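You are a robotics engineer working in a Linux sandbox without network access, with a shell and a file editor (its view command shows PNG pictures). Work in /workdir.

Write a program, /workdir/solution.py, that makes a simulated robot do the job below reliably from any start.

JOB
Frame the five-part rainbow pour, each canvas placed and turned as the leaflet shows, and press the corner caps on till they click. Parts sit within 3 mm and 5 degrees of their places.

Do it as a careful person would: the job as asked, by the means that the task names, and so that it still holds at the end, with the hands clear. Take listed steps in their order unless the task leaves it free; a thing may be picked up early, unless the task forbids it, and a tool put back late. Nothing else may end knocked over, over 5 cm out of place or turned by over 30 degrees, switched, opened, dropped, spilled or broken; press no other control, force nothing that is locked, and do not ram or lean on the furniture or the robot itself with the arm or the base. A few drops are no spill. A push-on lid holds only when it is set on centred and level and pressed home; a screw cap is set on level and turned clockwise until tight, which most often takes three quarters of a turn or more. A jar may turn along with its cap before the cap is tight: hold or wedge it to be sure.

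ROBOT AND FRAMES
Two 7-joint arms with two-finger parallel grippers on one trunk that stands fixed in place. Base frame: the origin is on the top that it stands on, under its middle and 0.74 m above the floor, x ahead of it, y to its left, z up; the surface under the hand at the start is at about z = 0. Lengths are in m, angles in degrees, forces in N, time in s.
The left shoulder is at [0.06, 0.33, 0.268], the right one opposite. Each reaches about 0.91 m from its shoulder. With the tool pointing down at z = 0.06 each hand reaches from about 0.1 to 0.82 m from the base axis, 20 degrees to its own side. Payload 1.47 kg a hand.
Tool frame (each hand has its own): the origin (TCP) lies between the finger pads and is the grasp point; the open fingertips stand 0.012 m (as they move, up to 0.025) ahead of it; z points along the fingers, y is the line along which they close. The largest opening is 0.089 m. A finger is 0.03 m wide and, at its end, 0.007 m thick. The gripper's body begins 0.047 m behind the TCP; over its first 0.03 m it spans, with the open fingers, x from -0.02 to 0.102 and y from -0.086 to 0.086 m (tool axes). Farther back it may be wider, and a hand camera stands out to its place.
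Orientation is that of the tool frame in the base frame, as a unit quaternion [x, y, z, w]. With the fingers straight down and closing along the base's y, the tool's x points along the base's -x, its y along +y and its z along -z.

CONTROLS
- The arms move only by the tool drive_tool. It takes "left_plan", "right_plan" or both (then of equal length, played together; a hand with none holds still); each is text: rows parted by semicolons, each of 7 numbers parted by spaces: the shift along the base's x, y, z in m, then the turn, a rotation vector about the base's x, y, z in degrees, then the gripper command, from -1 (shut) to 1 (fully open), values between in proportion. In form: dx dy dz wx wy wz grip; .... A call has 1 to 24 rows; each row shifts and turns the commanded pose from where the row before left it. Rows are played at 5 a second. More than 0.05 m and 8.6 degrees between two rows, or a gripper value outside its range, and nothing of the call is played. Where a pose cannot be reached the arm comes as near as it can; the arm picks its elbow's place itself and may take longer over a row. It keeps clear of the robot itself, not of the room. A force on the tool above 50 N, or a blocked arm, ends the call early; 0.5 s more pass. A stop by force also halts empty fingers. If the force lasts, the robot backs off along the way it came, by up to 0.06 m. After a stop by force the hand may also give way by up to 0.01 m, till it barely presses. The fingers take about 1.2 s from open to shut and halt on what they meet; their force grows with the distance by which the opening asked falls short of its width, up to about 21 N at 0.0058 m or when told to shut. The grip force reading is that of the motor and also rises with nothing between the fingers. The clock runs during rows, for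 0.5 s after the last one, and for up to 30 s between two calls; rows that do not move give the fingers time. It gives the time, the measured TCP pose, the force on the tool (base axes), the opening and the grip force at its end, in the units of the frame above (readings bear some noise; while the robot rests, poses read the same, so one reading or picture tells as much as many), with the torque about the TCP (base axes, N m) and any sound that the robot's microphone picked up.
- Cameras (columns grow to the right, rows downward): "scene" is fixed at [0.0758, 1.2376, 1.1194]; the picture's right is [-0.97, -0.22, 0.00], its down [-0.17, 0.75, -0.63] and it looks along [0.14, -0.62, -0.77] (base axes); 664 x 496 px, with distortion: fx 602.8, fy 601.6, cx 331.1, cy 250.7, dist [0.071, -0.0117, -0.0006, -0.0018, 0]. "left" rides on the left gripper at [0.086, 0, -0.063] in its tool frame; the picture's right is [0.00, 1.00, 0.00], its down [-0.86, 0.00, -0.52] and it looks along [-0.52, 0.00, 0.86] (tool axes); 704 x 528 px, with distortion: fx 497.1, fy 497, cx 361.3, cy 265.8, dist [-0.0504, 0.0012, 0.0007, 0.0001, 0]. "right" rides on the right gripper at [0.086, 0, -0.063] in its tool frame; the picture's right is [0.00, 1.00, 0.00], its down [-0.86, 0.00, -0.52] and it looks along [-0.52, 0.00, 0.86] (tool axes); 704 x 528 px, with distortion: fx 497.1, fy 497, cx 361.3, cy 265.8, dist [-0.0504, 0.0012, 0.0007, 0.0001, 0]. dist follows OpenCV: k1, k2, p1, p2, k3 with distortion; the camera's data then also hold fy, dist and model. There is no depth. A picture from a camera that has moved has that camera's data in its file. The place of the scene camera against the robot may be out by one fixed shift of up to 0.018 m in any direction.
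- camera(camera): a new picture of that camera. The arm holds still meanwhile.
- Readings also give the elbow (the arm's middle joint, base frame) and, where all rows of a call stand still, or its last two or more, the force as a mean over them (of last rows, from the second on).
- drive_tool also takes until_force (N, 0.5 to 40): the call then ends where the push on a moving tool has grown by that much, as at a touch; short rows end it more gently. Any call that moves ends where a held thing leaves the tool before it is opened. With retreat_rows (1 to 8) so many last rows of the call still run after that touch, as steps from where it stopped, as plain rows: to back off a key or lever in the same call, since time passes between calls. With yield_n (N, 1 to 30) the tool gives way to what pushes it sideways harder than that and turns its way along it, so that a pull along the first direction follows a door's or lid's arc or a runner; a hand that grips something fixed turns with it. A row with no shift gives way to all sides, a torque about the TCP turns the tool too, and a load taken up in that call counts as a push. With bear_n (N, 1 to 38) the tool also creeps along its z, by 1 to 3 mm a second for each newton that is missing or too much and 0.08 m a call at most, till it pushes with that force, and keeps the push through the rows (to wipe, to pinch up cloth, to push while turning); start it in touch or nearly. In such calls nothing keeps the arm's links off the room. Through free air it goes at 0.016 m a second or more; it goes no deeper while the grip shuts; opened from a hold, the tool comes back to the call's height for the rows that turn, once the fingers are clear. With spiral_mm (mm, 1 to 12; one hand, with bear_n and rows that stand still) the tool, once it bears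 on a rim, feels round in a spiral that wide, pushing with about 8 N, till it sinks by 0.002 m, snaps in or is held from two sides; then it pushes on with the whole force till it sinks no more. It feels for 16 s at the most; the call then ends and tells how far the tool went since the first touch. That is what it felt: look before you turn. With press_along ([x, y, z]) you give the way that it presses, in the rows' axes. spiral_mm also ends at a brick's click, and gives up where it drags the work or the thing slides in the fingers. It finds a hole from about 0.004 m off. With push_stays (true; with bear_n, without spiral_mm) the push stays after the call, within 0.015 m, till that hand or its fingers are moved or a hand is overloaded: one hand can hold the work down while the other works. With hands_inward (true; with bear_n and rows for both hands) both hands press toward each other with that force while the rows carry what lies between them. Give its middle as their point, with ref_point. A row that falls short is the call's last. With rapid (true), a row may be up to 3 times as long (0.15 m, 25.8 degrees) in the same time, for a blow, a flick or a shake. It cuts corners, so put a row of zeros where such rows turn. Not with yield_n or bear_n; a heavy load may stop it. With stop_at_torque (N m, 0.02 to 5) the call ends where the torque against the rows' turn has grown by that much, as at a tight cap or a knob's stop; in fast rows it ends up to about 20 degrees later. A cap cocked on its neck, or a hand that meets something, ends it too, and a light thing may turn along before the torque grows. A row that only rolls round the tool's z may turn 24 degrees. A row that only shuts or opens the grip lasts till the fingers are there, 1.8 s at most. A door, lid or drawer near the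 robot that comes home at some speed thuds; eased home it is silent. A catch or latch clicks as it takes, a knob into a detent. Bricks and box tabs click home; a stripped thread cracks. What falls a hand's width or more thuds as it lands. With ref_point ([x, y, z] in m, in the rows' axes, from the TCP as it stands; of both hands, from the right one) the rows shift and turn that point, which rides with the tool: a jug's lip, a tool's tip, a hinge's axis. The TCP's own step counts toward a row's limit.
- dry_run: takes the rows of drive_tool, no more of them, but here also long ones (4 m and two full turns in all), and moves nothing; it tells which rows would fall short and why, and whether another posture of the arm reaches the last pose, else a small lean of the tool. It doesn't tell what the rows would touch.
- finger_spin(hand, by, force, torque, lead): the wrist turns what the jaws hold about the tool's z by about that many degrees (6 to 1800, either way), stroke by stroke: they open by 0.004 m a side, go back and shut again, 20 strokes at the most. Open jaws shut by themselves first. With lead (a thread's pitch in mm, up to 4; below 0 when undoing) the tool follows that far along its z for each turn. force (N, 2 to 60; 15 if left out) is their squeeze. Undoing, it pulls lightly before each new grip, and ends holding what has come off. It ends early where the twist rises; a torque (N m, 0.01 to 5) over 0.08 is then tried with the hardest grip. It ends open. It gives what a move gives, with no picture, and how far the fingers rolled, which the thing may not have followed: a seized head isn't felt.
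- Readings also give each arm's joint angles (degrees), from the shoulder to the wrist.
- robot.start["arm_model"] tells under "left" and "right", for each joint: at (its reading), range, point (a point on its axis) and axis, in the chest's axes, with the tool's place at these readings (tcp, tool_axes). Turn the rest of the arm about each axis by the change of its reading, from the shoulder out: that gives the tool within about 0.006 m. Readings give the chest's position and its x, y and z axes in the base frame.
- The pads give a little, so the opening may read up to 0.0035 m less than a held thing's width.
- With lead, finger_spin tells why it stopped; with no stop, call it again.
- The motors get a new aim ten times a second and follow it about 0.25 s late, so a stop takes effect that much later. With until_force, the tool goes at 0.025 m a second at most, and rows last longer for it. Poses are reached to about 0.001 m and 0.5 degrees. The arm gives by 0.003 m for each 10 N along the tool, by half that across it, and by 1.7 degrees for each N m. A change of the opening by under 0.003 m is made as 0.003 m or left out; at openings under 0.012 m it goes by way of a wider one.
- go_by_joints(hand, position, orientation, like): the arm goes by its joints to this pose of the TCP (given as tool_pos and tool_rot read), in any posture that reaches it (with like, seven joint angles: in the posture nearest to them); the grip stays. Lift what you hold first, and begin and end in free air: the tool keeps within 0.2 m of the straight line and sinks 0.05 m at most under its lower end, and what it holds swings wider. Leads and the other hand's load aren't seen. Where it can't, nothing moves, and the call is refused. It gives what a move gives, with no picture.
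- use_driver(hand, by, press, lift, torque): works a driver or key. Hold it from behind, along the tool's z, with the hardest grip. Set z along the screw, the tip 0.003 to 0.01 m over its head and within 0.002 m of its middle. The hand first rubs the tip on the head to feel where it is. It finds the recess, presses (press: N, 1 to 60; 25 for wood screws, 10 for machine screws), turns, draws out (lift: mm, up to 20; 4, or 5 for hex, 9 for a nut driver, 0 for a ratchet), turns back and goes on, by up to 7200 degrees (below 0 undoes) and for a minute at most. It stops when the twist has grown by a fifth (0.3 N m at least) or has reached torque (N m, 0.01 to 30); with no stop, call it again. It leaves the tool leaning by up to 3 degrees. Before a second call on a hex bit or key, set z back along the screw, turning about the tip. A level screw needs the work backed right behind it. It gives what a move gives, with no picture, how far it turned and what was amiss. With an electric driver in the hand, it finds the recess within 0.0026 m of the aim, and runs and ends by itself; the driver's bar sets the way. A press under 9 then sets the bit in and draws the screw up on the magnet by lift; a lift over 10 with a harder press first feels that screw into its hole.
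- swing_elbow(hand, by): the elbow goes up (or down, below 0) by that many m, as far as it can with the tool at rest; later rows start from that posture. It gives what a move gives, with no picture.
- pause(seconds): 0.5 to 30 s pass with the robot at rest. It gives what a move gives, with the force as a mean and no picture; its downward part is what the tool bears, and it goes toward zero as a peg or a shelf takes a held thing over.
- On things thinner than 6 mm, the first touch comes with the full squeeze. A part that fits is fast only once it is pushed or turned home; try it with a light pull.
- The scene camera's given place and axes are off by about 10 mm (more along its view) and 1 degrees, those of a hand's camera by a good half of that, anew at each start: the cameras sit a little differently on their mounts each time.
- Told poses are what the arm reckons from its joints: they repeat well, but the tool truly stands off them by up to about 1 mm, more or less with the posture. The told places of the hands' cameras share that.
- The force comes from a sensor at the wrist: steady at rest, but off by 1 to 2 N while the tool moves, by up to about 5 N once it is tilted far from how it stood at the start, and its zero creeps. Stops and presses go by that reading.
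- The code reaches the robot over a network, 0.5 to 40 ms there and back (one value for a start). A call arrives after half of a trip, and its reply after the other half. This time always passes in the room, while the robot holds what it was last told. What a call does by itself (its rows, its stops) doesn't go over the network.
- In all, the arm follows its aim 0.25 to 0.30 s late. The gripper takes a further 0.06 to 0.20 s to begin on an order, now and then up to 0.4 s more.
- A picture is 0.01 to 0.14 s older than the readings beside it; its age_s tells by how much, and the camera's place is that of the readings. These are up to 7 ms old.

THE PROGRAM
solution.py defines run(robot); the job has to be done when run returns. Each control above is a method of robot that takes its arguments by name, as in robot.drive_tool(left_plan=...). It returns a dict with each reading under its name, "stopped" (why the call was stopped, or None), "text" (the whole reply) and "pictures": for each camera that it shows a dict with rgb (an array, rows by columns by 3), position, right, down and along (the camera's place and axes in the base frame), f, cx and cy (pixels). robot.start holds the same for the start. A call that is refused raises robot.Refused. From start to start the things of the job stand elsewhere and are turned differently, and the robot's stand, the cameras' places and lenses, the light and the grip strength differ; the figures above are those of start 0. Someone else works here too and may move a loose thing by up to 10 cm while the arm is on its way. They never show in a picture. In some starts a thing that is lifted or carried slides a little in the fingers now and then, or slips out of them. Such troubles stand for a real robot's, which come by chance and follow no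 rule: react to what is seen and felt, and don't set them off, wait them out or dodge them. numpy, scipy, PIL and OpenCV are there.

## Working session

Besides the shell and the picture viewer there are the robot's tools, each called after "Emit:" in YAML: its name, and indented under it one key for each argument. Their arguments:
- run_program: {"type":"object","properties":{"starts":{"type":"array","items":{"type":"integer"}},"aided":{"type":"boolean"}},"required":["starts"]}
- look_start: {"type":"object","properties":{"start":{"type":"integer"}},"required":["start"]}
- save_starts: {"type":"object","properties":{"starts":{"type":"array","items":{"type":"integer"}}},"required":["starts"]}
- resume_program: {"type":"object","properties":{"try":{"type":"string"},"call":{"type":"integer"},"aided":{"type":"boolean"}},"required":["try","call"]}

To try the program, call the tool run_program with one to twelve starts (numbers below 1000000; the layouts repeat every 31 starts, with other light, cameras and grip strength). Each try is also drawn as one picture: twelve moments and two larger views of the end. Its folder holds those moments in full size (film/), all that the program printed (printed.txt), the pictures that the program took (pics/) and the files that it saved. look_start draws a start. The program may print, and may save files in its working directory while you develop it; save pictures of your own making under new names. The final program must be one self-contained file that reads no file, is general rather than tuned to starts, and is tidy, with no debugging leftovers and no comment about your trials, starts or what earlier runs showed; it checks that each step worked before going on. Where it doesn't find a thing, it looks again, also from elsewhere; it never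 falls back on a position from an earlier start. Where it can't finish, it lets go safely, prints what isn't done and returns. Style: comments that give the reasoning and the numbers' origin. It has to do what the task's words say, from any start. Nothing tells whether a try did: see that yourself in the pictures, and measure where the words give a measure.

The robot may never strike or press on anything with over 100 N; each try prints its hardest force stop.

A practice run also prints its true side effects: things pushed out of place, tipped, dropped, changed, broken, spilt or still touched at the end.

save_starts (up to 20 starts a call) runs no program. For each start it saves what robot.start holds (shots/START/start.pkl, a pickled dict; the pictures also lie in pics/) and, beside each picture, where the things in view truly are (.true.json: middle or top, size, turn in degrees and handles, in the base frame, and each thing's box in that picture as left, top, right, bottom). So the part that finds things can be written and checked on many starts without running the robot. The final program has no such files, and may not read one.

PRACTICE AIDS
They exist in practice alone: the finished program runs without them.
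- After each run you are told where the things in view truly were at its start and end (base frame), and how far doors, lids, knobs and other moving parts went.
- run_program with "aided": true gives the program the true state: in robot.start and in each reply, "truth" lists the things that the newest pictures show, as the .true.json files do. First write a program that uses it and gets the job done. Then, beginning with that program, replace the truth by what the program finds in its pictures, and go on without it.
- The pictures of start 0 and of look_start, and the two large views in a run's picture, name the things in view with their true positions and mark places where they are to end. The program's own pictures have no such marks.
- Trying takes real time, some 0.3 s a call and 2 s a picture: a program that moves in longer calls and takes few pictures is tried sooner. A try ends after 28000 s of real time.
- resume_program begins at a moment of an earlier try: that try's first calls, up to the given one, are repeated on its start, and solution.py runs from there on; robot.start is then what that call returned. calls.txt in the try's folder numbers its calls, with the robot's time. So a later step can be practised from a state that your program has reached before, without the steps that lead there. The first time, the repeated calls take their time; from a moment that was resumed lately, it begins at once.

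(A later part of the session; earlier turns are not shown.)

View /workdir/tmp/a.png

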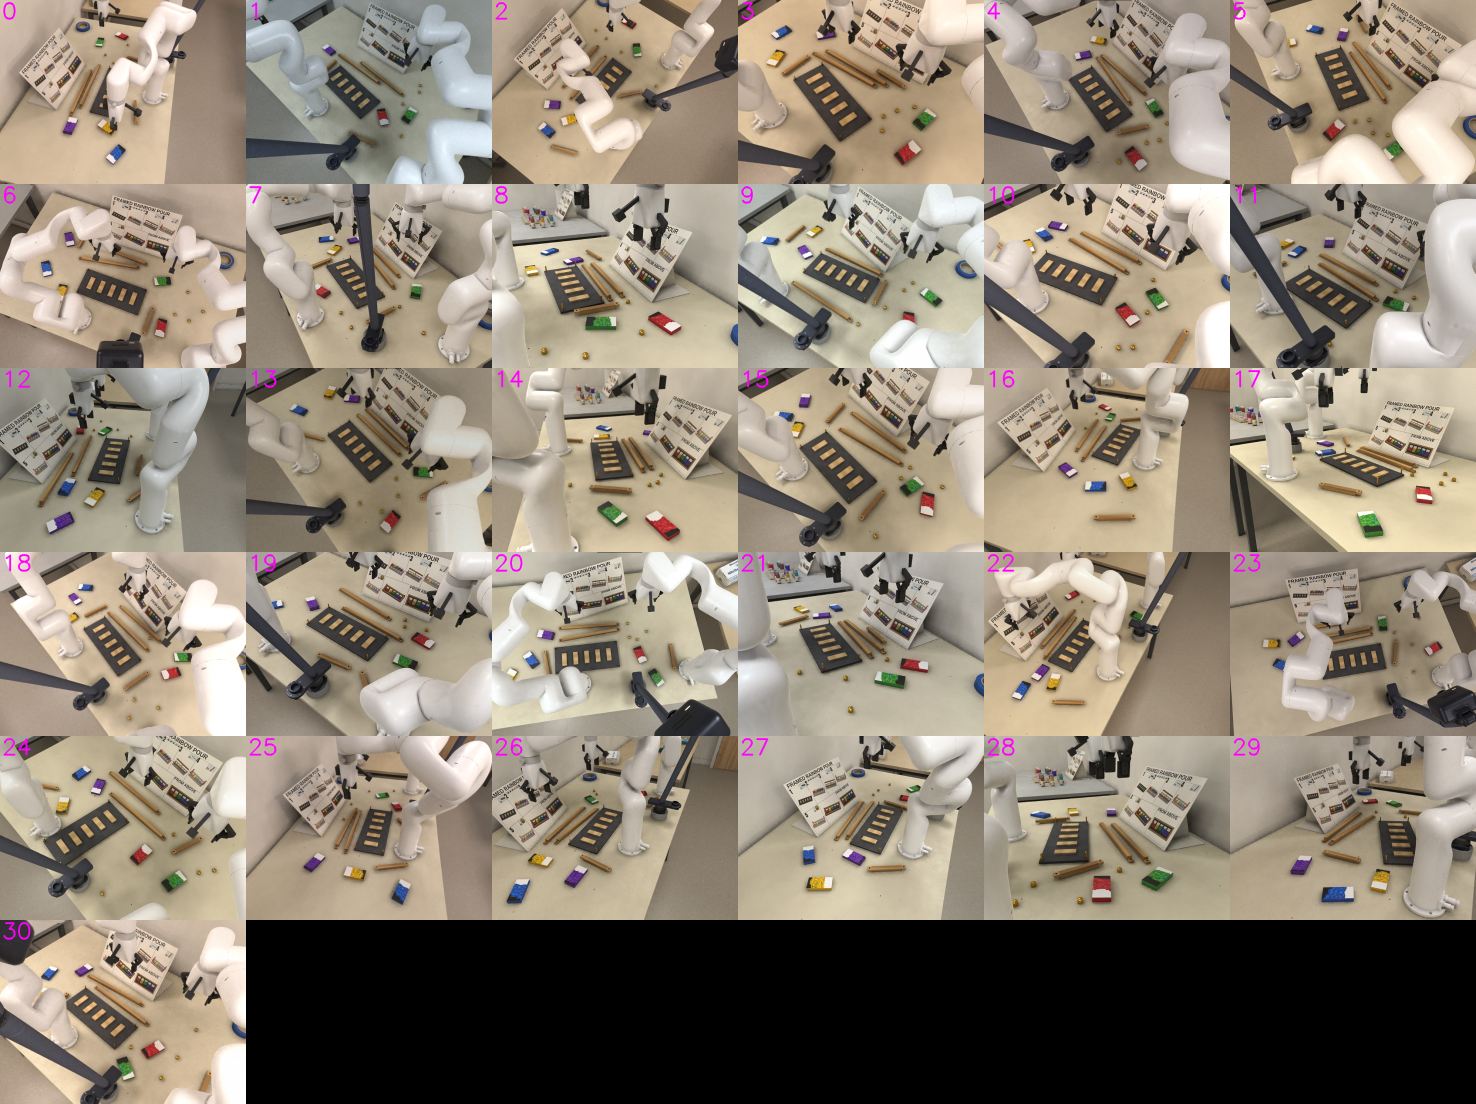

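```bash
cd /workdir && wc -l src/* && cat src/10_geometry.py src/20_kit.py
```

```text
   218 src/10_geometry.py
   106 src/20_kit.py
   320 src/30_body.py
   339 src/40_sight.py
   224 src/50_arm.py
   309 src/60_table.py
   302 src/70_handling.py
   354 src/80_job.py
  2172 total
import collections
import functools
import itertools

import cv2
import numpy as np
from scipy.spatial.transform import Rotation

MM = 1e-3
DEG = np.pi / 180
UP = np.array([0.0, 0.0, 1.0])


# ---------------------------------------------------------------- geometry
# A pose is a 4 x 4 matrix; lengths are in m and angles in radians.

def rot(axis, angle):
    """Turn about x, y or z (0, 1, 2); an array of angles gives an array of turns."""
    angle = np.asarray(angle, float)
    i, j = ((1, 2), (2, 0), (0, 1))[axis]
    out = np.zeros(angle.shape + (3, 3))
    out[..., axis, axis] = 1
    out[..., i, i] = out[..., j, j] = np.cos(angle)
    out[..., j, i] = np.sin(angle)
    out[..., i, j] = -np.sin(angle)
    return out


def pose(place=(0, 0, 0), turn=None):
    out = np.eye(4)
    out[:3, 3] = place
    if turn is not None:
        out[:3, :3] = turn
    return out


def flat(x, y, yaw=0.0, z=0.0):
    return pose((x, y, z), rot(2, yaw))


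def raised(p, by):
    return pose((0, 0, by)) @ p


def inv(p):
    return pose(-p[:3, :3].T @ p[:3, 3], p[:3, :3].T)


def carry(p, points):
    return np.asarray(points, float) @ p[:3, :3].T + p[:3, 3]


def nudge(v):
    """The pose that six numbers stand for: a shift, then a rotation vector."""
    return pose(v[:3], cv2.Rodrigues(np.array(v[3:6], float))[0])


def spread(x=0.0, y=0.0, z=0.0, roll=0.0, pitch=0.0, yaw=0.0):
    """How far a pose may be off, in mm and degrees along and about its own axes."""
    return np.array([x * MM, y * MM, z * MM, roll * DEG, pitch * DEG, yaw * DEG])


def between(a, b):
    """Shift and rotation vector, in base axes, that lead from pose a to pose b."""
    turn = Rotation.from_matrix(b[:3, :3] @ a[:3, :3].T).as_rotvec()
    return b[:3, 3] - a[:3, 3], turn


def yaw_of(p):
    return np.arctan2(p[1, 0], p[0, 0])


def level(p):
    """The same place and heading, flat on the table."""
    return flat(*p[:2, 3], yaw_of(p))


def tilt_of(p):
    return np.arccos(np.clip(p[2, 2], -1, 1))


def wrap(angle, period=2 * np.pi):
    return (angle + period / 2) % period - period / 2


def norm(v):
    return np.sqrt(np.sum(np.square(v), axis=-1))


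def unit(v):
    return v / np.maximum(norm(v), 1e-12)[..., None]


def grid(xs, ys, z):
    return np.array([(x, y, z) for x in np.atleast_1d(xs) for y in np.atleast_1d(ys)])


def span(half, count):
    return np.linspace(-half, half, count)


def box_gap(points, centre, half):
    """Distance of points from an upright box, below 0 inside it."""
    d = np.abs(points - centre) - half
    return norm(np.maximum(d, 0)) + np.minimum(d.max(-1), 0)


def box_corners(centre, half):
    return centre + np.array(list(itertools.product((-1, 1), repeat=3))) * half


def turned(profile, x=0.0, y=0.0):
    """The corners of an upright round piece with a profile of (radius, z)."""
    ring = rot(2, np.arange(72) * 5 * DEG)[:, :, 0]
    return np.vstack([(x, y, z) + radius * ring for radius, z in profile])


class Shape:
    """A part as boxes, turned pieces and upright round holes, with its foot at z = 0.

    boxes: (centre, half size, radius of the edges); holes: (centre, half depth, radius). With
    creases, the upper faces have colours of their own, so their edges show against the sides too.
    """

    def __init__(self, boxes=(), rounds=(), holes=(), creases=False):
        self.boxes = [(np.array(c, float), np.array(h, float), r) for c, h, r in boxes]
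        self.turned, self.holes, self.creases = list(rounds), holes, creases
        self.pieces = [box_corners(c, h) for c, h, _ in self.boxes] + self.turned
        corners = np.concatenate(self.pieces)
        self.centre = (corners.max(0) + corners.min(0)) / 2
        self.half = (corners.max(0) - corners.min(0)) / 2

    def tipped(self, quarters):
        """The shape as it lies after so many quarter turns about its x."""
        turn = rot(0, quarters * np.pi / 2).round()
        move = pose(np.abs(turn) @ self.half * UP - turn @ self.centre, turn)
        return Shape([(carry(move, c), np.abs(turn) @ h, r) for c, h, r in self.boxes],
                     [carry(move, corners) for corners in self.turned],
                     [(carry(move, c), h, r) for c, h, r in self.holes if quarters % 2 == 0],
                     self.creases)

    def skin(self):
        """Points about 4 mm apart on the boxes' upper faces, and some on the turned pieces."""
        faces = [centre + grid(*(span(h, 2 + int(h / 0.002)) for h in half[:2]), half[2])
                 for centre, half, _ in self.boxes]
        return np.vstack(faces + [corners[::9] for corners in self.turned])

    def rim(self, step, z):
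        """Points round the box that holds the shape, at a height and at most a step apart."""
        xs, ys = (span(h, 2 + int(2 * h / step)) for h in self.half[:2])
        return np.array([(x, y, z) for x in xs for y in ys
                         if x in xs[[0, -1]] or y in ys[[0, -1]]])

    def hides(self, eye, points, grow=-0.3 * MM):
        """Whether the shape stands between the eye and each point.

        A turned piece counts as a box: when grown, one round it, and else one within it.
        """
        way = points - eye
        way[np.abs(way) < 1e-9] = 1e-9
        hidden, fill = np.zeros(len(points), bool), 0.5 if grow > 0 else 0.3
        rounds = [((c.max(0) + c.min(0)) / 2, fill * np.ptp(c, axis=0), 0) for c in self.turned]
        for centre, half, radius in self.boxes + rounds:
            a, b = ((centre + s * (half + grow - radius / 2) - eye) / way for s in (-1, 1))
            enter, leave = np.minimum(a, b).max(1), np.maximum(a, b).min(1)
            hidden |= (enter < leave) & (enter < 1) & (leave > 0)
        return hidden

    def outline(self, eye, step):
        """Points of the outline seen from the eye, and the outward direction at each."""
        found = [self._box_outline(k, eye, step) for k in range(len(self.boxes))]
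        found += [self._turned_outline(v, eye, step / 2) for v in self.turned]
        for centre, half, radius in self.holes:
            if eye[2] > centre[2] + half:
                a = np.linspace(0, 2 * np.pi, max(12, int(12 * radius / step)), endpoint=False)
                out = np.stack([np.cos(a), np.sin(a), 0 * a], 1)
                points = centre + half * UP + radius * out
                found.append((points, unit(np.cross(np.cross(UP, out), points - eye))))
        points, outward = (np.concatenate(column) for column in zip(*found))
        shown = ~self.hides(eye, points)
        return points[shown], outward[shown]

    def _box_outline(self, index, eye, step):
        centre, half, radius = self.boxes[index]
        found = [(np.zeros((0, 3)),) * 2]
        for k, s, t in itertools.product(range(3), (-1, 1), (-1, 1)):
            along, n1, n2 = np.eye(3)[k], s * np.eye(3)[k - 1], t * np.eye(3)[k - 2]
            middle = centre + (n1 + n2) * half
            faces_seen = sum(n @ (eye - middle) > 0 for n in (n1, n2))
            if faces_seen != 1 and not (faces_seen and self.creases and k < 2):
                continue  # an outline edge parts a face that is seen from one that is not
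            count = max(2, int(2 * half[k] / step))
            at = ((np.arange(count) + 0.5) / count * 2 - 1) * (half[k] - radius)
            points = middle + at[:, None] * along
            for other, (c, h, _) in enumerate(self.boxes):
                if other != index:  # a seam with another box is no outline
                    points = points[box_gap(points, c, h) > 0.1 * MM]
            out = unit(np.cross(along, points - eye))
            out *= np.copysign(1, out @ (n1 + n2))[:, None]
            found.append((points + radius * (out - n1 - n2), out))
        return tuple(np.concatenate(column) for column in zip(*found))

    @staticmethod
    def _turned_outline(corners, eye, step):
        look = unit(corners.mean(0) - eye)
        side = unit(np.cross(look, np.eye(3)[np.argmin(np.abs(look))]))
        seen = (corners - eye) @ np.array([side, np.cross(look, side), look]).T
        picture = 1000 * seen[:, :2] / seen[:, 2:]
        hull = cv2.convexHull(picture.astype(np.float32), returnPoints=False)[:, 0]
        hull = np.append(hull, hull[0])
        run = np.append(0, np.cumsum(norm(np.diff(picture[hull], axis=0))))
        count = max(16, int(run[-1] / 1000 * seen[:, 2].mean() / step))
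        at = (np.arange(count) + 0.5) / count * run[-1]
        points = np.stack([np.interp(at, run, corners[hull, k]) for k in range(3)], 1)
        along = np.diff(corners[hull], axis=0)[np.searchsorted(run, at) - 1]
        out = unit(np.cross(along, points - eye))
        return points, out * np.sign(np.sum(out * (points - corners.mean(0)), 1))[:, None]


# ---------------------------------------------------------------- the kit
# Sizes are measured on the parts themselves, by camera and by touch. The board's frame has x to
# the right and y up, as the leaflet draws it from above.

COLOURS = ("red", "yellow", "green", "blue", "purple")  # the leaflet's order from left to right
BOARD_TOP = 0.0105
BLOCK_TOP = 0.0188
PITCH = 0.068  # from block to block
PIN_X, PIN_Y, PIN_TOP, PIN_RADIUS = 0.186, 0.075, 0.039, 0.003
RAIL_WIDTH, RAIL_HEIGHT, LAP, HOLE_RADIUS = 0.018, 0.020, 0.0185, 0.0037
CORNERS = list(itertools.product((-1, 1), repeat=2))
PIN_PROFILE = [(PIN_RADIUS, BOARD_TOP), (PIN_RADIUS, PIN_TOP - MM), (PIN_RADIUS - MM, PIN_TOP)]
LEAFLET = np.array([0.21, 0.0965, 0.265])  # half width, half depth and height of its stand
LEAFLET_LEAN = 30 * DEG
LEAFLET_CORNERS = np.array([(s * LEAFLET[0], y, z) for s in (-1, 1) for y, z in (
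    (-LEAFLET[1], 0), (LEAFLET[1], 0), (LEAFLET[2] * np.tan(LEAFLET_LEAN) - LEAFLET[1], LEAFLET[2]))])


def canvas_shape(width=0.05):
    """The white end of the pour lies at +y, the black one at -y. In a grip it is narrower."""
    return Shape([((0, 0, 0.008), (width / 2 - 0.2 * MM, 0.0498, 0.008), 0.6 * MM)], creases=True)


def rail_shape(hole_x, lap_middle):
    """A bar whose two ends are half as thick, each with a hole for a pin."""
    end, side, half = hole_x + RAIL_WIDTH / 2, RAIL_WIDTH / 2, RAIL_HEIGHT / 2
    laps = [((s * (end - LAP / 2), 0, lap_middle), (LAP / 2, side, half / 2), 0.3 * MM)
            for s in (-1, 1)]
    return Shape([((0, 0, half), (end - LAP, side, half), 0.3 * MM)] + laps,
                 holes=[((s * hole_x, 0, lap_middle), half / 2, HOLE_RADIUS) for s in (-1, 1)])


SHAPES = {
    "board": Shape([((0, 0, BOARD_TOP / 2), (0.195, 0.084, BOARD_TOP / 2), 0)]
                   + [((k * PITCH, 0, (BLOCK_TOP + BOARD_TOP) / 2),
                       (0.014, 0.039, (BLOCK_TOP - BOARD_TOP) / 2), 1.5 * MM) for k in range(-2, 3)],
                   [turned(PIN_PROFILE, i * PIN_X, j * PIN_Y) for i, j in CORNERS]),
    "canvas": canvas_shape(),
    "long rail": rail_shape(PIN_X, 0.25 * RAIL_HEIGHT),
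    "short rail": rail_shape(PIN_Y, 0.75 * RAIL_HEIGHT),
    "cap": Shape(rounds=[turned([(0.008, 0)] + [(0.008 * f, 0.0154 - 0.0034 * f * f)
                                                for f in (1, 0.8, 0.6, 0.3)])]),
    "tape": Shape(rounds=[turned([(0.056, 0), (0.056, 0.025)])]),  # not of the kit: left alone
}
# How a part may come to lie: quarter turns about its x, and headings that its colours don't tell.
ROLLS = [(quarters, 0) for quarters in range(4)]
ATTITUDES = {"canvas": [(0, 0)], "long rail": ROLLS, "short rail": ROLLS,
             "cap": [(0, 0), (2, 0)] + [(1, heading) for heading in range(0, 360, 30)]}
BORE = Shape(rounds=[turned([(0.0032, 0.0153), (0.0032, 0.0154)])])  # of a cap on its head
PIN_END = Shape(rounds=[turned([(r, max(z - BOARD_TOP - RAIL_HEIGHT, 0)) for r, z in PIN_PROFILE])])


class Part:
    """One thing on the table. Its pose is None while it is not known where it is.

    After a fall it may lie on another face. Its shape and pose are then those of how it lies.
    """

    def __init__(self, kind, colour=None):
        self.kind, self.colour = kind, colour
        self.name = f"{colour} {kind}" if colour else kind
        self.pose = self.last_seen = None
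        self.quarters, self.shape = 0, SHAPES[kind]

    def tip(self, quarters):
        self.quarters, self.shape = quarters, SHAPES[self.kind].tipped(quarters)

    @property
    def strayed(self):
        return self.pose is None and self.last_seen is not None and self.kind != "board"

    @property
    def round(self):
        return self.kind in ("cap", "tape") and self.quarters % 2 == 0

    def leeway(self, mm, up=0.0, tilts=False):
        """The spread of a pose whose ends may be so many mm off on the level, and so many up."""
        roll, pitch = np.minimum(up * MM / self.shape.half[1::-1] / DEG, 5) * tilts
        yaw = min(mm * MM / self.shape.half.max() / DEG, 12)
        return spread(mm, mm, up, roll, pitch, 0 if self.round else yaw)


class Seat:
    """A place on the board, in the board's frame, and the part that sits there."""

    def __init__(self, name, x, y, z, yaw=0.0):
        self.name, self.pose, self.part = name, flat(x, y, yaw, z), None
        self.pressed = self.checked = False

    @property
    def filled(self):
        return self.part is not None and (self.pressed or self.name != "cap")

    @property
    def done(self):
        return self.filled and self.checked


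def leaflet_steps():
    """The seats of the leaflet's steps 2 to 5; within a step their order is free."""
    return [[Seat(f"{c} canvas", (k - 2) * PITCH, 0, BOARD_TOP) for k, c in enumerate(COLOURS)],
            [Seat("long rail", 0, s * PIN_Y, BOARD_TOP) for s in (-1, 1)],
            [Seat("short rail", s * PIN_X, 0, BOARD_TOP, 90 * DEG) for s in (-1, 1)],
            [Seat("cap", i * PIN_X, j * PIN_Y, BOARD_TOP + RAIL_HEIGHT) for i, j in CORNERS]]
```

```bash
cd /workdir && cat src/30_body.py
```

```text
# ---------------------------------------------------------------- the robot's body
# Link offsets and joint ranges are those of robot.start["arm_model"]; the ranges are 5 degrees
# short of the true ones, so that a straight stroke from a planned posture still has room.

UPPER_ARM = np.array([0.0525, 0, 0.293])
FOREARM = np.array([-0.0775, 0, 0.3425])
WRIST = np.array([-0.076, 0, 0.247])
RANGES = DEG * np.array([(-170, 170), (-111, 113), (-170, 170), (32, 176), (-170, 170),
                         (-90, 173), (-170, 170)])

# Balls (x, y, z, radius) that cover each link of the right arm, as its pictures show it.
# The left arm is its mirror image.
LINK_BALLS = [np.array(balls) for balls in (
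    [(0, 0, -.07, .048), (0, 0, 0, .05), (0, .04, 0, .05)],
    [(0, .075, 0, .05), (0, .07, .06, .04), (0, .04, .115, .045), (0, 0, .16, .047)],
    [(-.05, 0, -.08, .047), (-.025, 0, -.04, .047), (0, 0, 0, .05), (0, -.035, 0, .048)],
    [(0, -.065, 0, .045), (-.03, -.065, .05, .038), (-.06, -.04, .1, .042), (-.0775, 0, .15, .045)],
    [(0, 0, -.14, .043), (0, .02, -.09, .042), (0, .055, -.05, .036), (0, .06, 0, .04)],
    [(0, 0, 0, .044), (0, -.03, 0, .042), (-.076, 0, -.02, .042), (-.076, 0, .03, .042),
     (-.076, 0, .08, .042)],
    [(0, 0, -.125, .043), (0, .02, -.09, .036), (0, -.02, -.09, .036), (.055, 0, -.11, .016),
     (.09, 0, -.075, .024)])]
RADII = np.append(np.concatenate(LINK_BALLS)[:, 3], (.024, .024, .018, .018))  # knuckles, fingers
NEAR_SHOULDER, NEAR_HAND = slice(0, 7), slice(17, None)

# What never moves, as upright cylinders (x, y, radius, foot, top): the two arms' flanges and
# columns; the mast's foot, its bracket, the mast, which leans back a little, and its head.
POSTS = np.array([(.06, .33, .064, 0, .02), (.06, .33, .055, 0, .2), (.06, -.33, .064, 0, .02),
                  (.06, -.33, .055, 0, .2), (0, 0, .047, 0, .1), (.04, 0, .033, .08, .125),
                  (-.06, 0, .04, .08, .15), (0, 0, .025, .1, .35), (-.015, 0, .03, .35, .9),
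                  (0, 0, .12, .88, 1.3)])
BASES = np.array([(0.06, 0.33), (0.06, -0.33)])

OPEN = 0.0889
FINGERS_DOWN = rot(1, np.pi)
MOUNT = pose((0.086, 0, -0.063), rot(1, -31.14 * DEG) @ rot(2, 90 * DEG))  # camera on the tool


def fingertip(opening):
    """How far the tips stand ahead of the TCP: the fingers swing on links 55 mm long."""
    return np.sqrt(0.055 ** 2 - (0.0355 - (OPEN - opening) / 2) ** 2) - 0.030


def fingers(opening):
    """Both fingers in the tool's frame; they thicken in two steps from the tip up."""
    tip = fingertip(opening)
    return Shape([((0, s * (opening + thick) / 2, tip - (low + high) / 2),
                   (0.015, thick / 2, (high - low) / 2), 0) for s in (-1, 1)
                  for low, high, thick in ((0, .017, .007), (.017, .036, .013), (.036, .07, .03))])


class Chain:
    """Kinematics of one arm. A posture is its 7 joint angles; most methods take many at once."""

    def __init__(self, side):
        self.outward = 1 if side == "left" else -1
        self.shoulder = np.array([0.06, 0.33 * self.outward, 0.268])
        self.signs = np.array([-self.outward, 1] * 3 + [-self.outward])  # posture to readings

    def links(self, q):
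        place, turn, out = self.shoulder + 0 * q[..., :3], np.eye(3), []
        for k, offset in enumerate((0, 0, UPPER_ARM, 0, FOREARM, 0, WRIST)):
            before, turn = turn, turn @ rot(2 - k % 2, q[..., k] + np.pi * (k == 6))
            if k in (2, 4, 6):
                place = place + (turn if k == 2 else before) @ offset
            out.append((place, turn))
        return out

    def tool(self, q):
        return pose(*self.links(q)[-1])

    def balls(self, q, opening, load=()):
        """Centres of the balls that cover the arm, followed by the points of what it holds."""
        jaws = [(0, s * (opening / 2 + out), z) for out, z in ((.018, -.055), (.008, -.015))
                for s in (-1, 1)]
        local = [b[:, :3] * (1, -self.outward, 1) for b in LINK_BALLS]
        local[-1] = np.vstack([local[-1], jaws, np.reshape(load, (-1, 3))])
        return np.concatenate([place[..., None, :] + points @ np.swapaxes(turn, -1, -2)
                               for (place, turn), points in zip(self.links(q), local)], -2)

    def postures(self, tool):
        """Postures that reach a pose, the easiest first.

        With joint 7 given, the wrist's place is known, its distance from the shoulder gives the
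        elbow's bend, and the forearm has to stand square to joint 6. Joint 7 is stepped round
        from where the arm lies in one upright plane.
        """
        square = tool[:3, :3].T @ np.cross(UP, tool[:3, 3] - self.shoulder)
        steps = np.concatenate([np.arange(-180, 180, 4.0), (-2, -1, 1, 2, 178, 179, -179, -178)])
        q7 = wrap(np.arctan2(-square[0], -square[1]) + steps * DEG)
        hand = tool[:3, :3] @ rot(2, -q7 - np.pi)
        span = tool[:3, 3] - hand @ WRIST - self.shoulder
        upper, fore, line = norm(UPPER_ARM), norm(FOREARM), unit(span)
        straight = np.arctan2(UPPER_ARM[0], UPPER_ARM[2]) - np.arctan2(FOREARM[0], FOREARM[2])
        found = []
        with np.errstate(invalid="ignore", divide="ignore"):  # out of reach gives nan
            q4 = straight + np.arccos((norm(span) ** 2 - upper ** 2 - fore ** 2) / (2 * upper * fore))
            bent = UPPER_ARM + rot(1, q4) @ FOREARM
            lead = np.arctan2(bent[:, 0], bent[:, 2])
            along = np.sum(hand[:, :, 1] * line, 1)
            across = hand[:, :, 1] - along[:, None] * line
            cos = (-along / np.tan(q4 - lead) / norm(across))[:, None]
            for s, t in CORNERS:
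                e = cos * unit(across) + s * np.sqrt(1 - cos ** 2) * np.cross(line, unit(across))
                arm = np.stack([e, np.cross(line, e), line], 2) @ rot(1, -lead)
                rest = np.swapaxes(arm @ rot(1, q4), 1, 2) @ hand
                found.append(np.stack([
                    np.arctan2(t * arm[:, 1, 2], t * arm[:, 0, 2]), t * np.arccos(arm[:, 2, 2]),
                    np.arctan2(t * arm[:, 2, 1], -t * arm[:, 2, 0]), q4,
                    np.arctan2(-rest[:, 0, 1], rest[:, 1, 1]),
                    np.arctan2(-rest[:, 2, 0], rest[:, 2, 2]), q7], 1))
            q = np.concatenate(found)
            q = q[((q > RANGES[:, 0]) & (q < RANGES[:, 1])).all(1)]
        return q[np.argsort(strain(q))]


def strain(q):
    """How awkward a posture is: 0 for an arm in one upright plane, far from its joints' ends."""
    room = np.minimum(q - RANGES[:, 0], RANGES[:, 1] - q)
    return (q[..., 2] ** 2 + 0.4 * q[..., 4] ** 2 + 0.03 * q[..., 0] ** 2
            + 4 * np.sum(np.maximum(0.3 - room, 0) ** 2, -1))


class Room:
    """What the arms have to keep off."""

    def __init__(self):
        self.leaflet = None  # its pose: x along its face, y to its back
        # Walls are not looked for. The arms keep over what is known to be open: the room round
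        # their own bases, and round whatever has been seen to stand on the table.
        self.open = np.zeros((0, 2))
        self.widen(BASES, 0.40)

    def widen(self, places, radius=0.15):
        ring = radius * rot(2, np.arange(12) * 30 * DEG)[:, :2, 0]
        known = np.vstack([self.open] + [place[:2] + ring for place in places])
        self.open = cv2.convexHull(np.round(known, 2).astype(np.float32))[:, 0].astype(float)

    def set_leaflet(self, place):
        if place is not None:
            self.leaflet = place
            self.widen(carry(place, LEAFLET_CORNERS[::3]))

    def gaps(self, points, unknown=True):
        """Distance of points from the robot's fixed parts and from the leaflet.

        While the leaflet is unknown, it counts as standing anywhere ahead of the bases.
        """
        p = points[..., None, :]
        aside = norm(p[..., :2] - POSTS[:, :2]) - POSTS[:, 2]
        above = np.maximum(POSTS[:, 3] - p[..., 2], p[..., 2] - POSTS[:, 4])
        gap = np.where((aside > 0) & (above > 0), np.hypot(aside, above),
                       np.maximum(aside, above)).min(-1)
        if self.leaflet is None:
            near = 0.28 - points[..., 0]
            return np.minimum(gap, np.maximum(points[..., 2] - LEAFLET[2], near)) if unknown else gap
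        x, y, z = np.moveaxis(carry(inv(self.leaflet), points), -1, 0)
        face = z * np.sin(LEAFLET_LEAN) - (y + LEAFLET[1]) * np.cos(LEAFLET_LEAN)
        sides = np.stack([np.abs(x) - LEAFLET[0], np.maximum(face, z - LEAFLET[2])], -1)
        return np.minimum(gap, norm(np.maximum(sides, 0)) + np.minimum(sides.max(-1), 0))

    def beyond(self, points):
        """How far points stand out of the room that is known to be open."""
        out = unit(np.roll(self.open, -1, 0) - self.open)[:, ::-1] * (1, -1)
        return (points[..., :2] @ out.T - np.sum(self.open * out, 1)).max(-1)


# Room between the arm and all else. go_by_joints wants about as much as ROOMY round the robot's
# own parts; rows get by with less.
ROOMY, TIGHT = 0.036, 0.012
APART = 0.03  # between the two arms, the robot's guard wants this much more
CARRY_HEIGHT = 0.056  # the tips and their load pass 10 mm over the finished frame
RISE = 0.065


def over(tool):
    """Where the hand comes down on a pose from: back along its fingers, above carrying height."""
    return tool @ pose((0, 0, RISE / min(tool[2, 2], -0.2)))


class Planner:
    """Postures and paths for one arm, with a given opening and load, while the other rests."""

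    def __init__(self, chain, room, other_balls, opening, load=(), refused=()):
        self.chain, self.room, self.other, self.opening = chain, room, other_balls, opening
        self.refused = refused
        tips = [(0.015 * i, j * (opening / 2 + 0.007), fingertip(opening)) for i, j in CORNERS]
        self.load = np.vstack([tips, np.reshape(load, (-1, 3))])
        self.radii = np.append(RADII, np.zeros(len(self.load)))

    def slacks(self, q, floor, clear):
        """The room to spare in each posture, by kind; below 0, something is too close.

        The kinds: mast and leaflet, its own shoulder, the other arm, walls, the far side behind
        the mast, the links over the table, and the tips and their load over a given floor.
        """
        balls, radii = self.chain.balls(q, self.opening, self.load), self.radii
        moving, size = balls[:, 3:], radii[3:]  # the first link only turns on its column
        own = norm(balls[:, NEAR_HAND, None] - balls[:, None, NEAR_SHOULDER])
        squares = (np.sum(moving ** 2, 2)[..., None] + np.sum(self.other ** 2, 1)
                   - 2 * moving @ self.other.T)
        return np.stack([
            (self.room.gaps(moving[:, 2:]) - size[2:]).min(1) - clear,
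            (own - radii[NEAR_HAND, None] - radii[NEAR_SHOULDER]).min((1, 2)) - clear,
            (np.sqrt(np.abs(squares)) - size[:, None] - RADII).min((1, 2)) - clear - APART,
            -(self.room.beyond(moving) + size).max(1),
            np.maximum(moving[..., 0] + 0.02, moving[..., 1] * self.chain.outward - 0.05).min(1),
            (moving[..., 2] - size)[:, :len(RADII) - 7].min(1) - min(floor + 0.024, CARRY_HEIGHT),
            balls[:, len(RADII):, 2].min(1) - floor], 1)

    def slack(self, q, floor, clear=TIGHT):
        return self.slacks(q, floor, clear).min(1)

    def posture(self, tool, floor=CARRY_HEIGHT, clear=TIGHT, near=None):
        """The easiest free posture for a pose, or the one next to a given posture; else None."""
        q = self.chain.postures(tool)
        for refused in self.refused:
            q = q[np.abs(q - refused).max(1) > 12 * DEG]
        if near is not None:
            far = np.abs(q - near).max(1)
            q = q[np.argsort(far)][:min(3, np.sum(far < 35 * DEG))]
        for batch in np.split(q, (6, 40)):
            if len(batch):
                free = batch[self.slack(batch, floor, clear) > 0]
                if len(free):
                    return free[np.argmin(self.cost(free))]
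        return None

    def cost(self, q):
        return strain(q) - 90 * np.minimum(self.slacks(q, 0, ROOMY)[:, :3].min(1), 0)

    def stroke(self, tool):
        """Posture over a pose and cost for coming down on it from there, or None."""
        bare = Planner(self.chain, self.room, self.other, self.opening, (), self.refused)
        low = bare.posture(tool, floor=-4 * MM)  # down there, the load is in a place of its own
        high = None if low is None else self.posture(over(tool), near=low)
        if high is None:
            return None
        return high, self.cost(np.array([low, high])).max()

    def free_share(self, a, b, least):
        """How much of the straight run of the joints from a to b leaves the least room asked."""
        steps = 1 + int(np.abs(b - a).max() / (2.5 * DEG))
        free = (self.slacks(np.linspace(a, b, steps + 1), CARRY_HEIGHT, 0) > least).all(1)
        return 1 if free.all() else max(np.argmin(free) - 1, 0) / steps

    def least_room(self, ends, clear):
        """The room that a path has to leave; between tight ends, it may be as tight as they are."""
        slacks = self.slacks(np.array(ends), CARRY_HEIGHT, 0).min(0)
        return np.minimum(slacks, clear * (np.arange(len(slacks)) < 3)) - 2 * MM

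    def passes_other(self, path):
        """Whether a path comes close to the other arm."""
        q = np.vstack([np.linspace(a, b, 50) for a, b in zip(path, path[1:])])
        return self.slacks(q, 0, ROOMY)[:, 2].min() < 0

    def path(self, start, goal):
        """Postures that lead from start to goal, or None: the shortest of a few searches."""
        draw, found = np.random.default_rng(0), []
        for clear, tries in ((ROOMY, 150), (ROOMY, 150), (ROOMY, 150), (ROOMY, 600), (TIGHT, 2500)):
            least = self.least_room([start, goal], clear)
            if self.free_share(start, goal, least) == 1:
                return [start, goal]
            nodes = None if found and tries > 150 else self.join(start, goal, least, tries, draw)
            if nodes:
                kept = [0]
                while kept[-1] < len(nodes) - 1:  # from each posture on to the farthest in sight
                    kept.append(next(k for k in range(len(nodes) - 1, kept[-1], -1) if k == kept[-1] + 1
                                     or self.free_share(nodes[kept[-1]], nodes[k], least) == 1))
                found.append([nodes[k] for k in kept])
        return min(found, key=self.length, default=None)

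    def length(self, path):
        places = self.chain.links(np.array(path))[-1][0]
        return np.sum(0.2 + norm(np.diff(path, axis=0)) + 3 * norm(np.diff(places, axis=0)))

    def skirt(self, path, shunned):
        """The path, or a detour by two places beside it that leads less over shunned ground."""
        def burden(way):
            q = np.vstack([np.linspace(a, b, 12) for a, b in zip(way, way[1:])])
            places = self.chain.links(q)[-1][0]
            return self.length(way) + 30 * norm(np.diff(places, axis=0)) @ shunned(places[1:])

        start, goal, stations = path[0], path[-1], []
        for q in (0.75 * start + 0.25 * goal, 0.25 * start + 0.75 * goal):
            beside = [self.posture(pose(shift) @ self.chain.tool(q), clear=ROOMY, near=q)
                      for shift in grid(span(0.12, 5), span(0.12, 5), 0.005)]
            stations.append([other for other in beside if other is not None])
        least = self.least_room([start, goal], ROOMY)
        ways = sorted([path] + [[start, *two, goal] for two in itertools.product(*stations)], key=burden)
        return next(way for way in ways if way is path
                    or all(self.free_share(a, b, least) == 1 for a, b in zip(way, way[1:])))

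    def join(self, start, goal, least, tries, draw):
        """Grow a tree of free moves from each end till the two meet. They grow first toward
        postures above and outward of the ends, then toward ever more scattered ones."""
        hints = [start, goal]
        for (out, up), q in itertools.product(((0, .05), (.08, .05), (0, .16), (.16, .16)), hints[:2]):
            tool = self.chain.tool(q)
            outward = unit((tool[:3, 3] - self.chain.shoulder) * (1, 1, 0))
            others = self.chain.postures(pose(out * outward + up * UP) @ tool)
            hints.append(min(others, key=lambda other, q=q: norm(other - q), default=q))
        hints, trees = np.array(hints), ([[start]], [[goal]])  # a tree is a list of its branches
        for k in range(2, tries):
            a, b = hints[draw.integers(len(hints), size=2)]
            aim = a + draw.random() * (b - a) + draw.normal(size=7) * draw.random() * min(k / 100, 1.5)
            aim = hints[k] if k < len(hints) else np.clip(aim, *RANGES.T)
            for tree in (trees[k % 2], trees[1 - k % 2]):
                branch = tree[np.argmin(norm(np.array([branch[-1] for branch in tree]) - aim))]
                share = self.free_share(branch[-1], aim, least)
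                if share == 0:
                    break
                aim = aim if share == 1 else branch[-1] + 0.7 * share * (aim - branch[-1])
                tree.append(branch + [aim])
            else:
                if share == 1:
                    return trees[0][-1] + trees[1][-1][-2::-1]
        return None
```

```bash
cd /workdir && cat src/50_arm.py
```

```text
# ---------------------------------------------------------------- moving an arm

# Postures of rest: folded up on the arm's outer side; and turned on round to the back, which
# takes its shoulder out of the way as well.
ASIDE, AWAY = (85, -44, 0, 163, 0, 61, 0), (154, -22, 0, 158, 0, 50, 90)
HANDY = 0.4  # the distance from its shoulder at which a hand works most freely


class Setback(Exception):
    """A step did not go as planned. The job looks at how things stand and tries anew."""


class Arm:
    """One arm with its gripper and camera."""

    def __init__(self, robot, side, room, readings):
        self.robot, self.side, self.room, self.readings = robot, side, room, readings
        self.chain = Chain(side)
        self.other = None
        self.mount, self.calibrated = MOUNT, False
        self.aim, self.opening = self.pose, self.width  # as last commanded
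        self.part, self.hold = None, None  # what it holds, and its pose in the tool's frame
        self.clicks = 0  # heard during this arm's moves
        self.refused = []  # postures that the robot would not take

    def read(self, name):
        return np.array(self.readings[f"{self.side}_{name}"], float)

    @property
    def pose(self):
        return pose(self.read("tool_pos"), Rotation.from_quat(self.read("tool_rot")).as_matrix())

    @property
    def posture(self):
        return self.read("joint angles") * DEG * self.chain.signs

    @property
    def width(self):
        return float(np.clip(self.read("grip_width"), 0, OPEN))

    @property
    def holds(self):
        """Whether the fingers press on something; open in the air, they read 0.2 N at most."""
        return self.width > 0.005 and self.read("grip_force") > 0.5

    def distance(self, points):
        """Of points from the shoulder, on the level."""
        return norm((points - self.chain.shoulder)[..., :2])

    def balls(self):
        return self.chain.balls(self.posture, self.width)

    def planner(self, opening=None, shape=None, hold=None, other_rests=None):
        """A planner for things as they are, or as they will be with another opening and load,
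        or with the other arm in a posture of rest."""
        if shape is None and self.part:
            shape, hold = self.part.shape, self.hold
        load = () if shape is None else carry(hold, shape.rim(0.025, 0))
        other = (self.other.balls() if other_rests is None
                 else self.other.chain.balls(self.other.rest(other_rests), OPEN))
        return Planner(self.chain, self.room, other, self.width if opening is None else opening,
                       load, self.refused)

    def rest(self, where):
        return DEG * np.array([where[0] * self.chain.outward, *where[1:]])

    def call(self, control, **arguments):
        reply = getattr(self.robot, control)(**arguments)
        self.readings.update(reply)
        self.clicks += any(word in str(reply.get("heard")) for word in ("snap", "click"))
        if reply["stopped"]:
            self.aim = self.pose
        return reply["stopped"] or ""

    def reach(self, goal, move):
        """Make a move and check where it ended. Tells whether a touch that was asked for ended it."""
        for _ in range(6):
            stop = move()
            if "left the tool" not in stop or not self.holds:  # a light hold can read as lost
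                break
        if "as much as was asked" in stop:
            return True
        shift, turn = between(self.pose, goal)
        give = 1.2 * MM * norm(self.read("force"))  # stretched out, the arm yields 1 mm a newton
        if not stop and (norm(shift) > 4 * MM + give or norm(turn) > 4 * DEG):
            self.aim, stop = self.pose, "it fell short of its aim"
            self.refused.append(self.posture)
        if stop:
            raise Setback(f"{self.side} arm: {stop}")
        self.aim = goal
        return False

    def travel(self, posture, tool=None, shunned=None):
        """Go to a posture on a free path. The other arm makes way first if it is in that path."""
        other = self.other
        for rest in (None,) if other.part else (ASIDE, AWAY):
            planner = self.planner(other_rests=rest)
            if rest == ASIDE and any(planner.passes_other([q, q]) for q in (self.posture, posture)):
                continue
            path = planner.path(self.posture, posture)
            if path:
                break
        resting = rest is None or np.abs(other.posture - other.rest(rest)).max() < 8 * DEG
        if path and not resting and self.planner().passes_other(path):
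            other.follow(other.planner().path(other.posture, other.rest(rest)) or [])
            path = self.planner().path(self.posture, posture)
        try:
            if path is None:
                raise Setback(f"the {self.side} arm has no free path")
            self.follow(self.planner().skirt(path, shunned) if shunned else path, tool)
        except Setback as setback:
            if "left the tool" not in str(setback):
                self.refused.append(posture)
            raise

    def follow(self, path, tool=None):
        for a, b in zip(path, path[1:]):
            self.leg(a, b, tool if b is path[-1] else None)

    def leg(self, a, b, tool=None):
        """Run the joints straight from a to b.

        The move is halved till the tool bulges by under 45 mm, which go_by_joints takes as it is;
        with a load, also till it is short and so stays slow. Where that call finds it too tight,
        rows do it bit by bit; they have a guard of their own.
        """
        goal = self.chain.tool(b) if tool is None else tool
        ends = self.chain.links(np.array([a, (a + b) / 2, b]))[-1][0]
        bulge = norm((ends[1] - (ends[0] + ends[2]) / 2) * (0.3, 0.3, 1))
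        if bulge < 0.045 and not (self.part and norm(ends[2] - ends[0]) > 0.15):
            try:
                return self.reach(goal, functools.partial(
                    self.call, "go_by_joints", hand=self.side, position=goal[:3, 3].tolist(),
                    orientation=Rotation.from_matrix(goal[:3, :3]).as_quat().tolist(),
                    like=(b * self.chain.signs / DEG).tolist()))
            except self.robot.Refused:
                if np.abs(self.posture - a).max() > 25 * DEG:
                    raise Setback(f"the {self.side} arm has strayed from its path") from None
                if np.abs(b - a).max() < 12 * DEG:
                    return self.drive(goal)
        self.leg(a, (a + b) / 2)
        return self.leg((a + b) / 2, b, tool)

    def play(self, goals=(), step=1, still=0, **options):
        """Rows of about `step` (a call takes 24) that lead from pose to pose, then still ones."""
        rows = []
        for start, goal in zip([self.aim, *goals], goals):
            shift, turn = between(start, goal)
            count = int(np.clip(np.ceil(max(norm(shift) / step, norm(turn) / (8 * DEG))), 1, 11))
            rows += [np.append(shift, turn / DEG) / count] * count
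        grip = np.clip(2 * self.opening / OPEN - 1, -1, 1)
        plan = "; ".join(" ".join(f"{v:.6f}" for v in (*row, grip))
                         for row in rows + [np.zeros(6)] * still)
        return self.call("drive_tool", **{f"{self.side}_plan": plan}, **options)

    def drive(self, *goals, step=0.02, **options):
        return self.reach(goals[-1], lambda: self.play(goals, step, **options))

    def withdraw(self):
        """Straight up past the neighbouring parts, and on to where the hand came down from."""
        self.drive(raised(self.aim, 0.025), over(self.aim))

    def weigh(self, *goals, step=0.004):
        """Move, stand still, and return the steady force and torque."""
        self.drive(*goals, step=step, still=2)
        return np.append(self.read("force"), self.read("wrist_torque"))

    def line_up(self, goal):
        """Weigh at a pose that is met as closely as the arm can: its aim goes in steps of 1 mm."""
        for _ in range(3):
            load = self.weigh(goal)
            miss = self.pose[:3, 3] - goal[:3, 3]
            if np.abs(miss).max() < 0.6 * MM:
                break
            self.aim = pose(miss - np.clip(miss, -0.3 * MM, 0.3 * MM)) @ goal
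        return load

    def feel(self, goal, force):
        """Move straight toward a pose, and tell whether a touch ended the move first."""
        return self.drive(goal, step=0.005, until_force=force)

    def grip(self, opening):
        if abs(opening - self.opening) > 0.1 * MM:
            self.opening = opening
            for _ in range(4):  # a first light touch that comes and goes ends the call early
                if not self.play(still=1):
                    break

    def look(self):
        return View(self.robot.camera(camera=self.side)["pictures"][self.side], self)

    def viewpoint(self, points, distance, headings, tilts=(31, 15, 0, 48, -14)):
        """Cost, posture and pose of the best place to see the points from, or None.

        A heading is the way from the TCP to its camera. The tool is tilted about the line along
        which it closes; at 31 degrees the camera looks straight down.
        """
        planner, middle, offers = self.planner(OPEN, other_rests=ASIDE), np.mean(points, 0), []
        for heading, tilt, far in itertools.product(headings, tilts, (1, 0.8, 1.25)):
            camera = pose(turn=rot(2, heading + np.pi) @ rot(1, tilt * DEG) @ FINGERS_DOWN) @ MOUNT
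            # The aim lies a little above the picture's middle, away from the fingers.
            camera[:3, 3] = middle - far * distance * camera[:3, :3] @ (0, -0.12, 1)
            x, y, z = carry(inv(camera), points).T
            framed = (np.abs(x) < np.where(y > 0.1 * z, 0.26, 0.64) * z) & (np.abs(y) < 0.48 * z)
            rays = np.linspace(points, camera[:3, 3], 24)[1:]
            blocked = (self.room.gaps(rays, unknown=False).min(0) < 0.004) | (
                norm(rays[..., None, :] - planner.other) < RADII + 0.015).any((0, 2)) | (
                norm(rays - self.chain.shoulder) < 0.08).any(0)
            missed = np.mean(~framed | blocked)
            if missed < 0.7:
                offers.append((10 * missed + 2 * (missed > 0) + (abs(tilt - 28) / 35) ** 2
                               + 2 * abs(far - 1), camera @ inv(MOUNT)))
        best = None
        for cost, tool in sorted(offers, key=lambda offer: offer[0]):
            if best and cost > best[0]:
                break
            posture = planner.posture(tool, CARRY_HEIGHT + 0.01, ROOMY + 0.01)
            if posture is not None:
                cost += 0.6 * strain(posture) + 0.15 * np.abs(posture - self.posture).max()
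                if best is None or cost < best[0]:
                    best = cost, posture, tool
        return best
```

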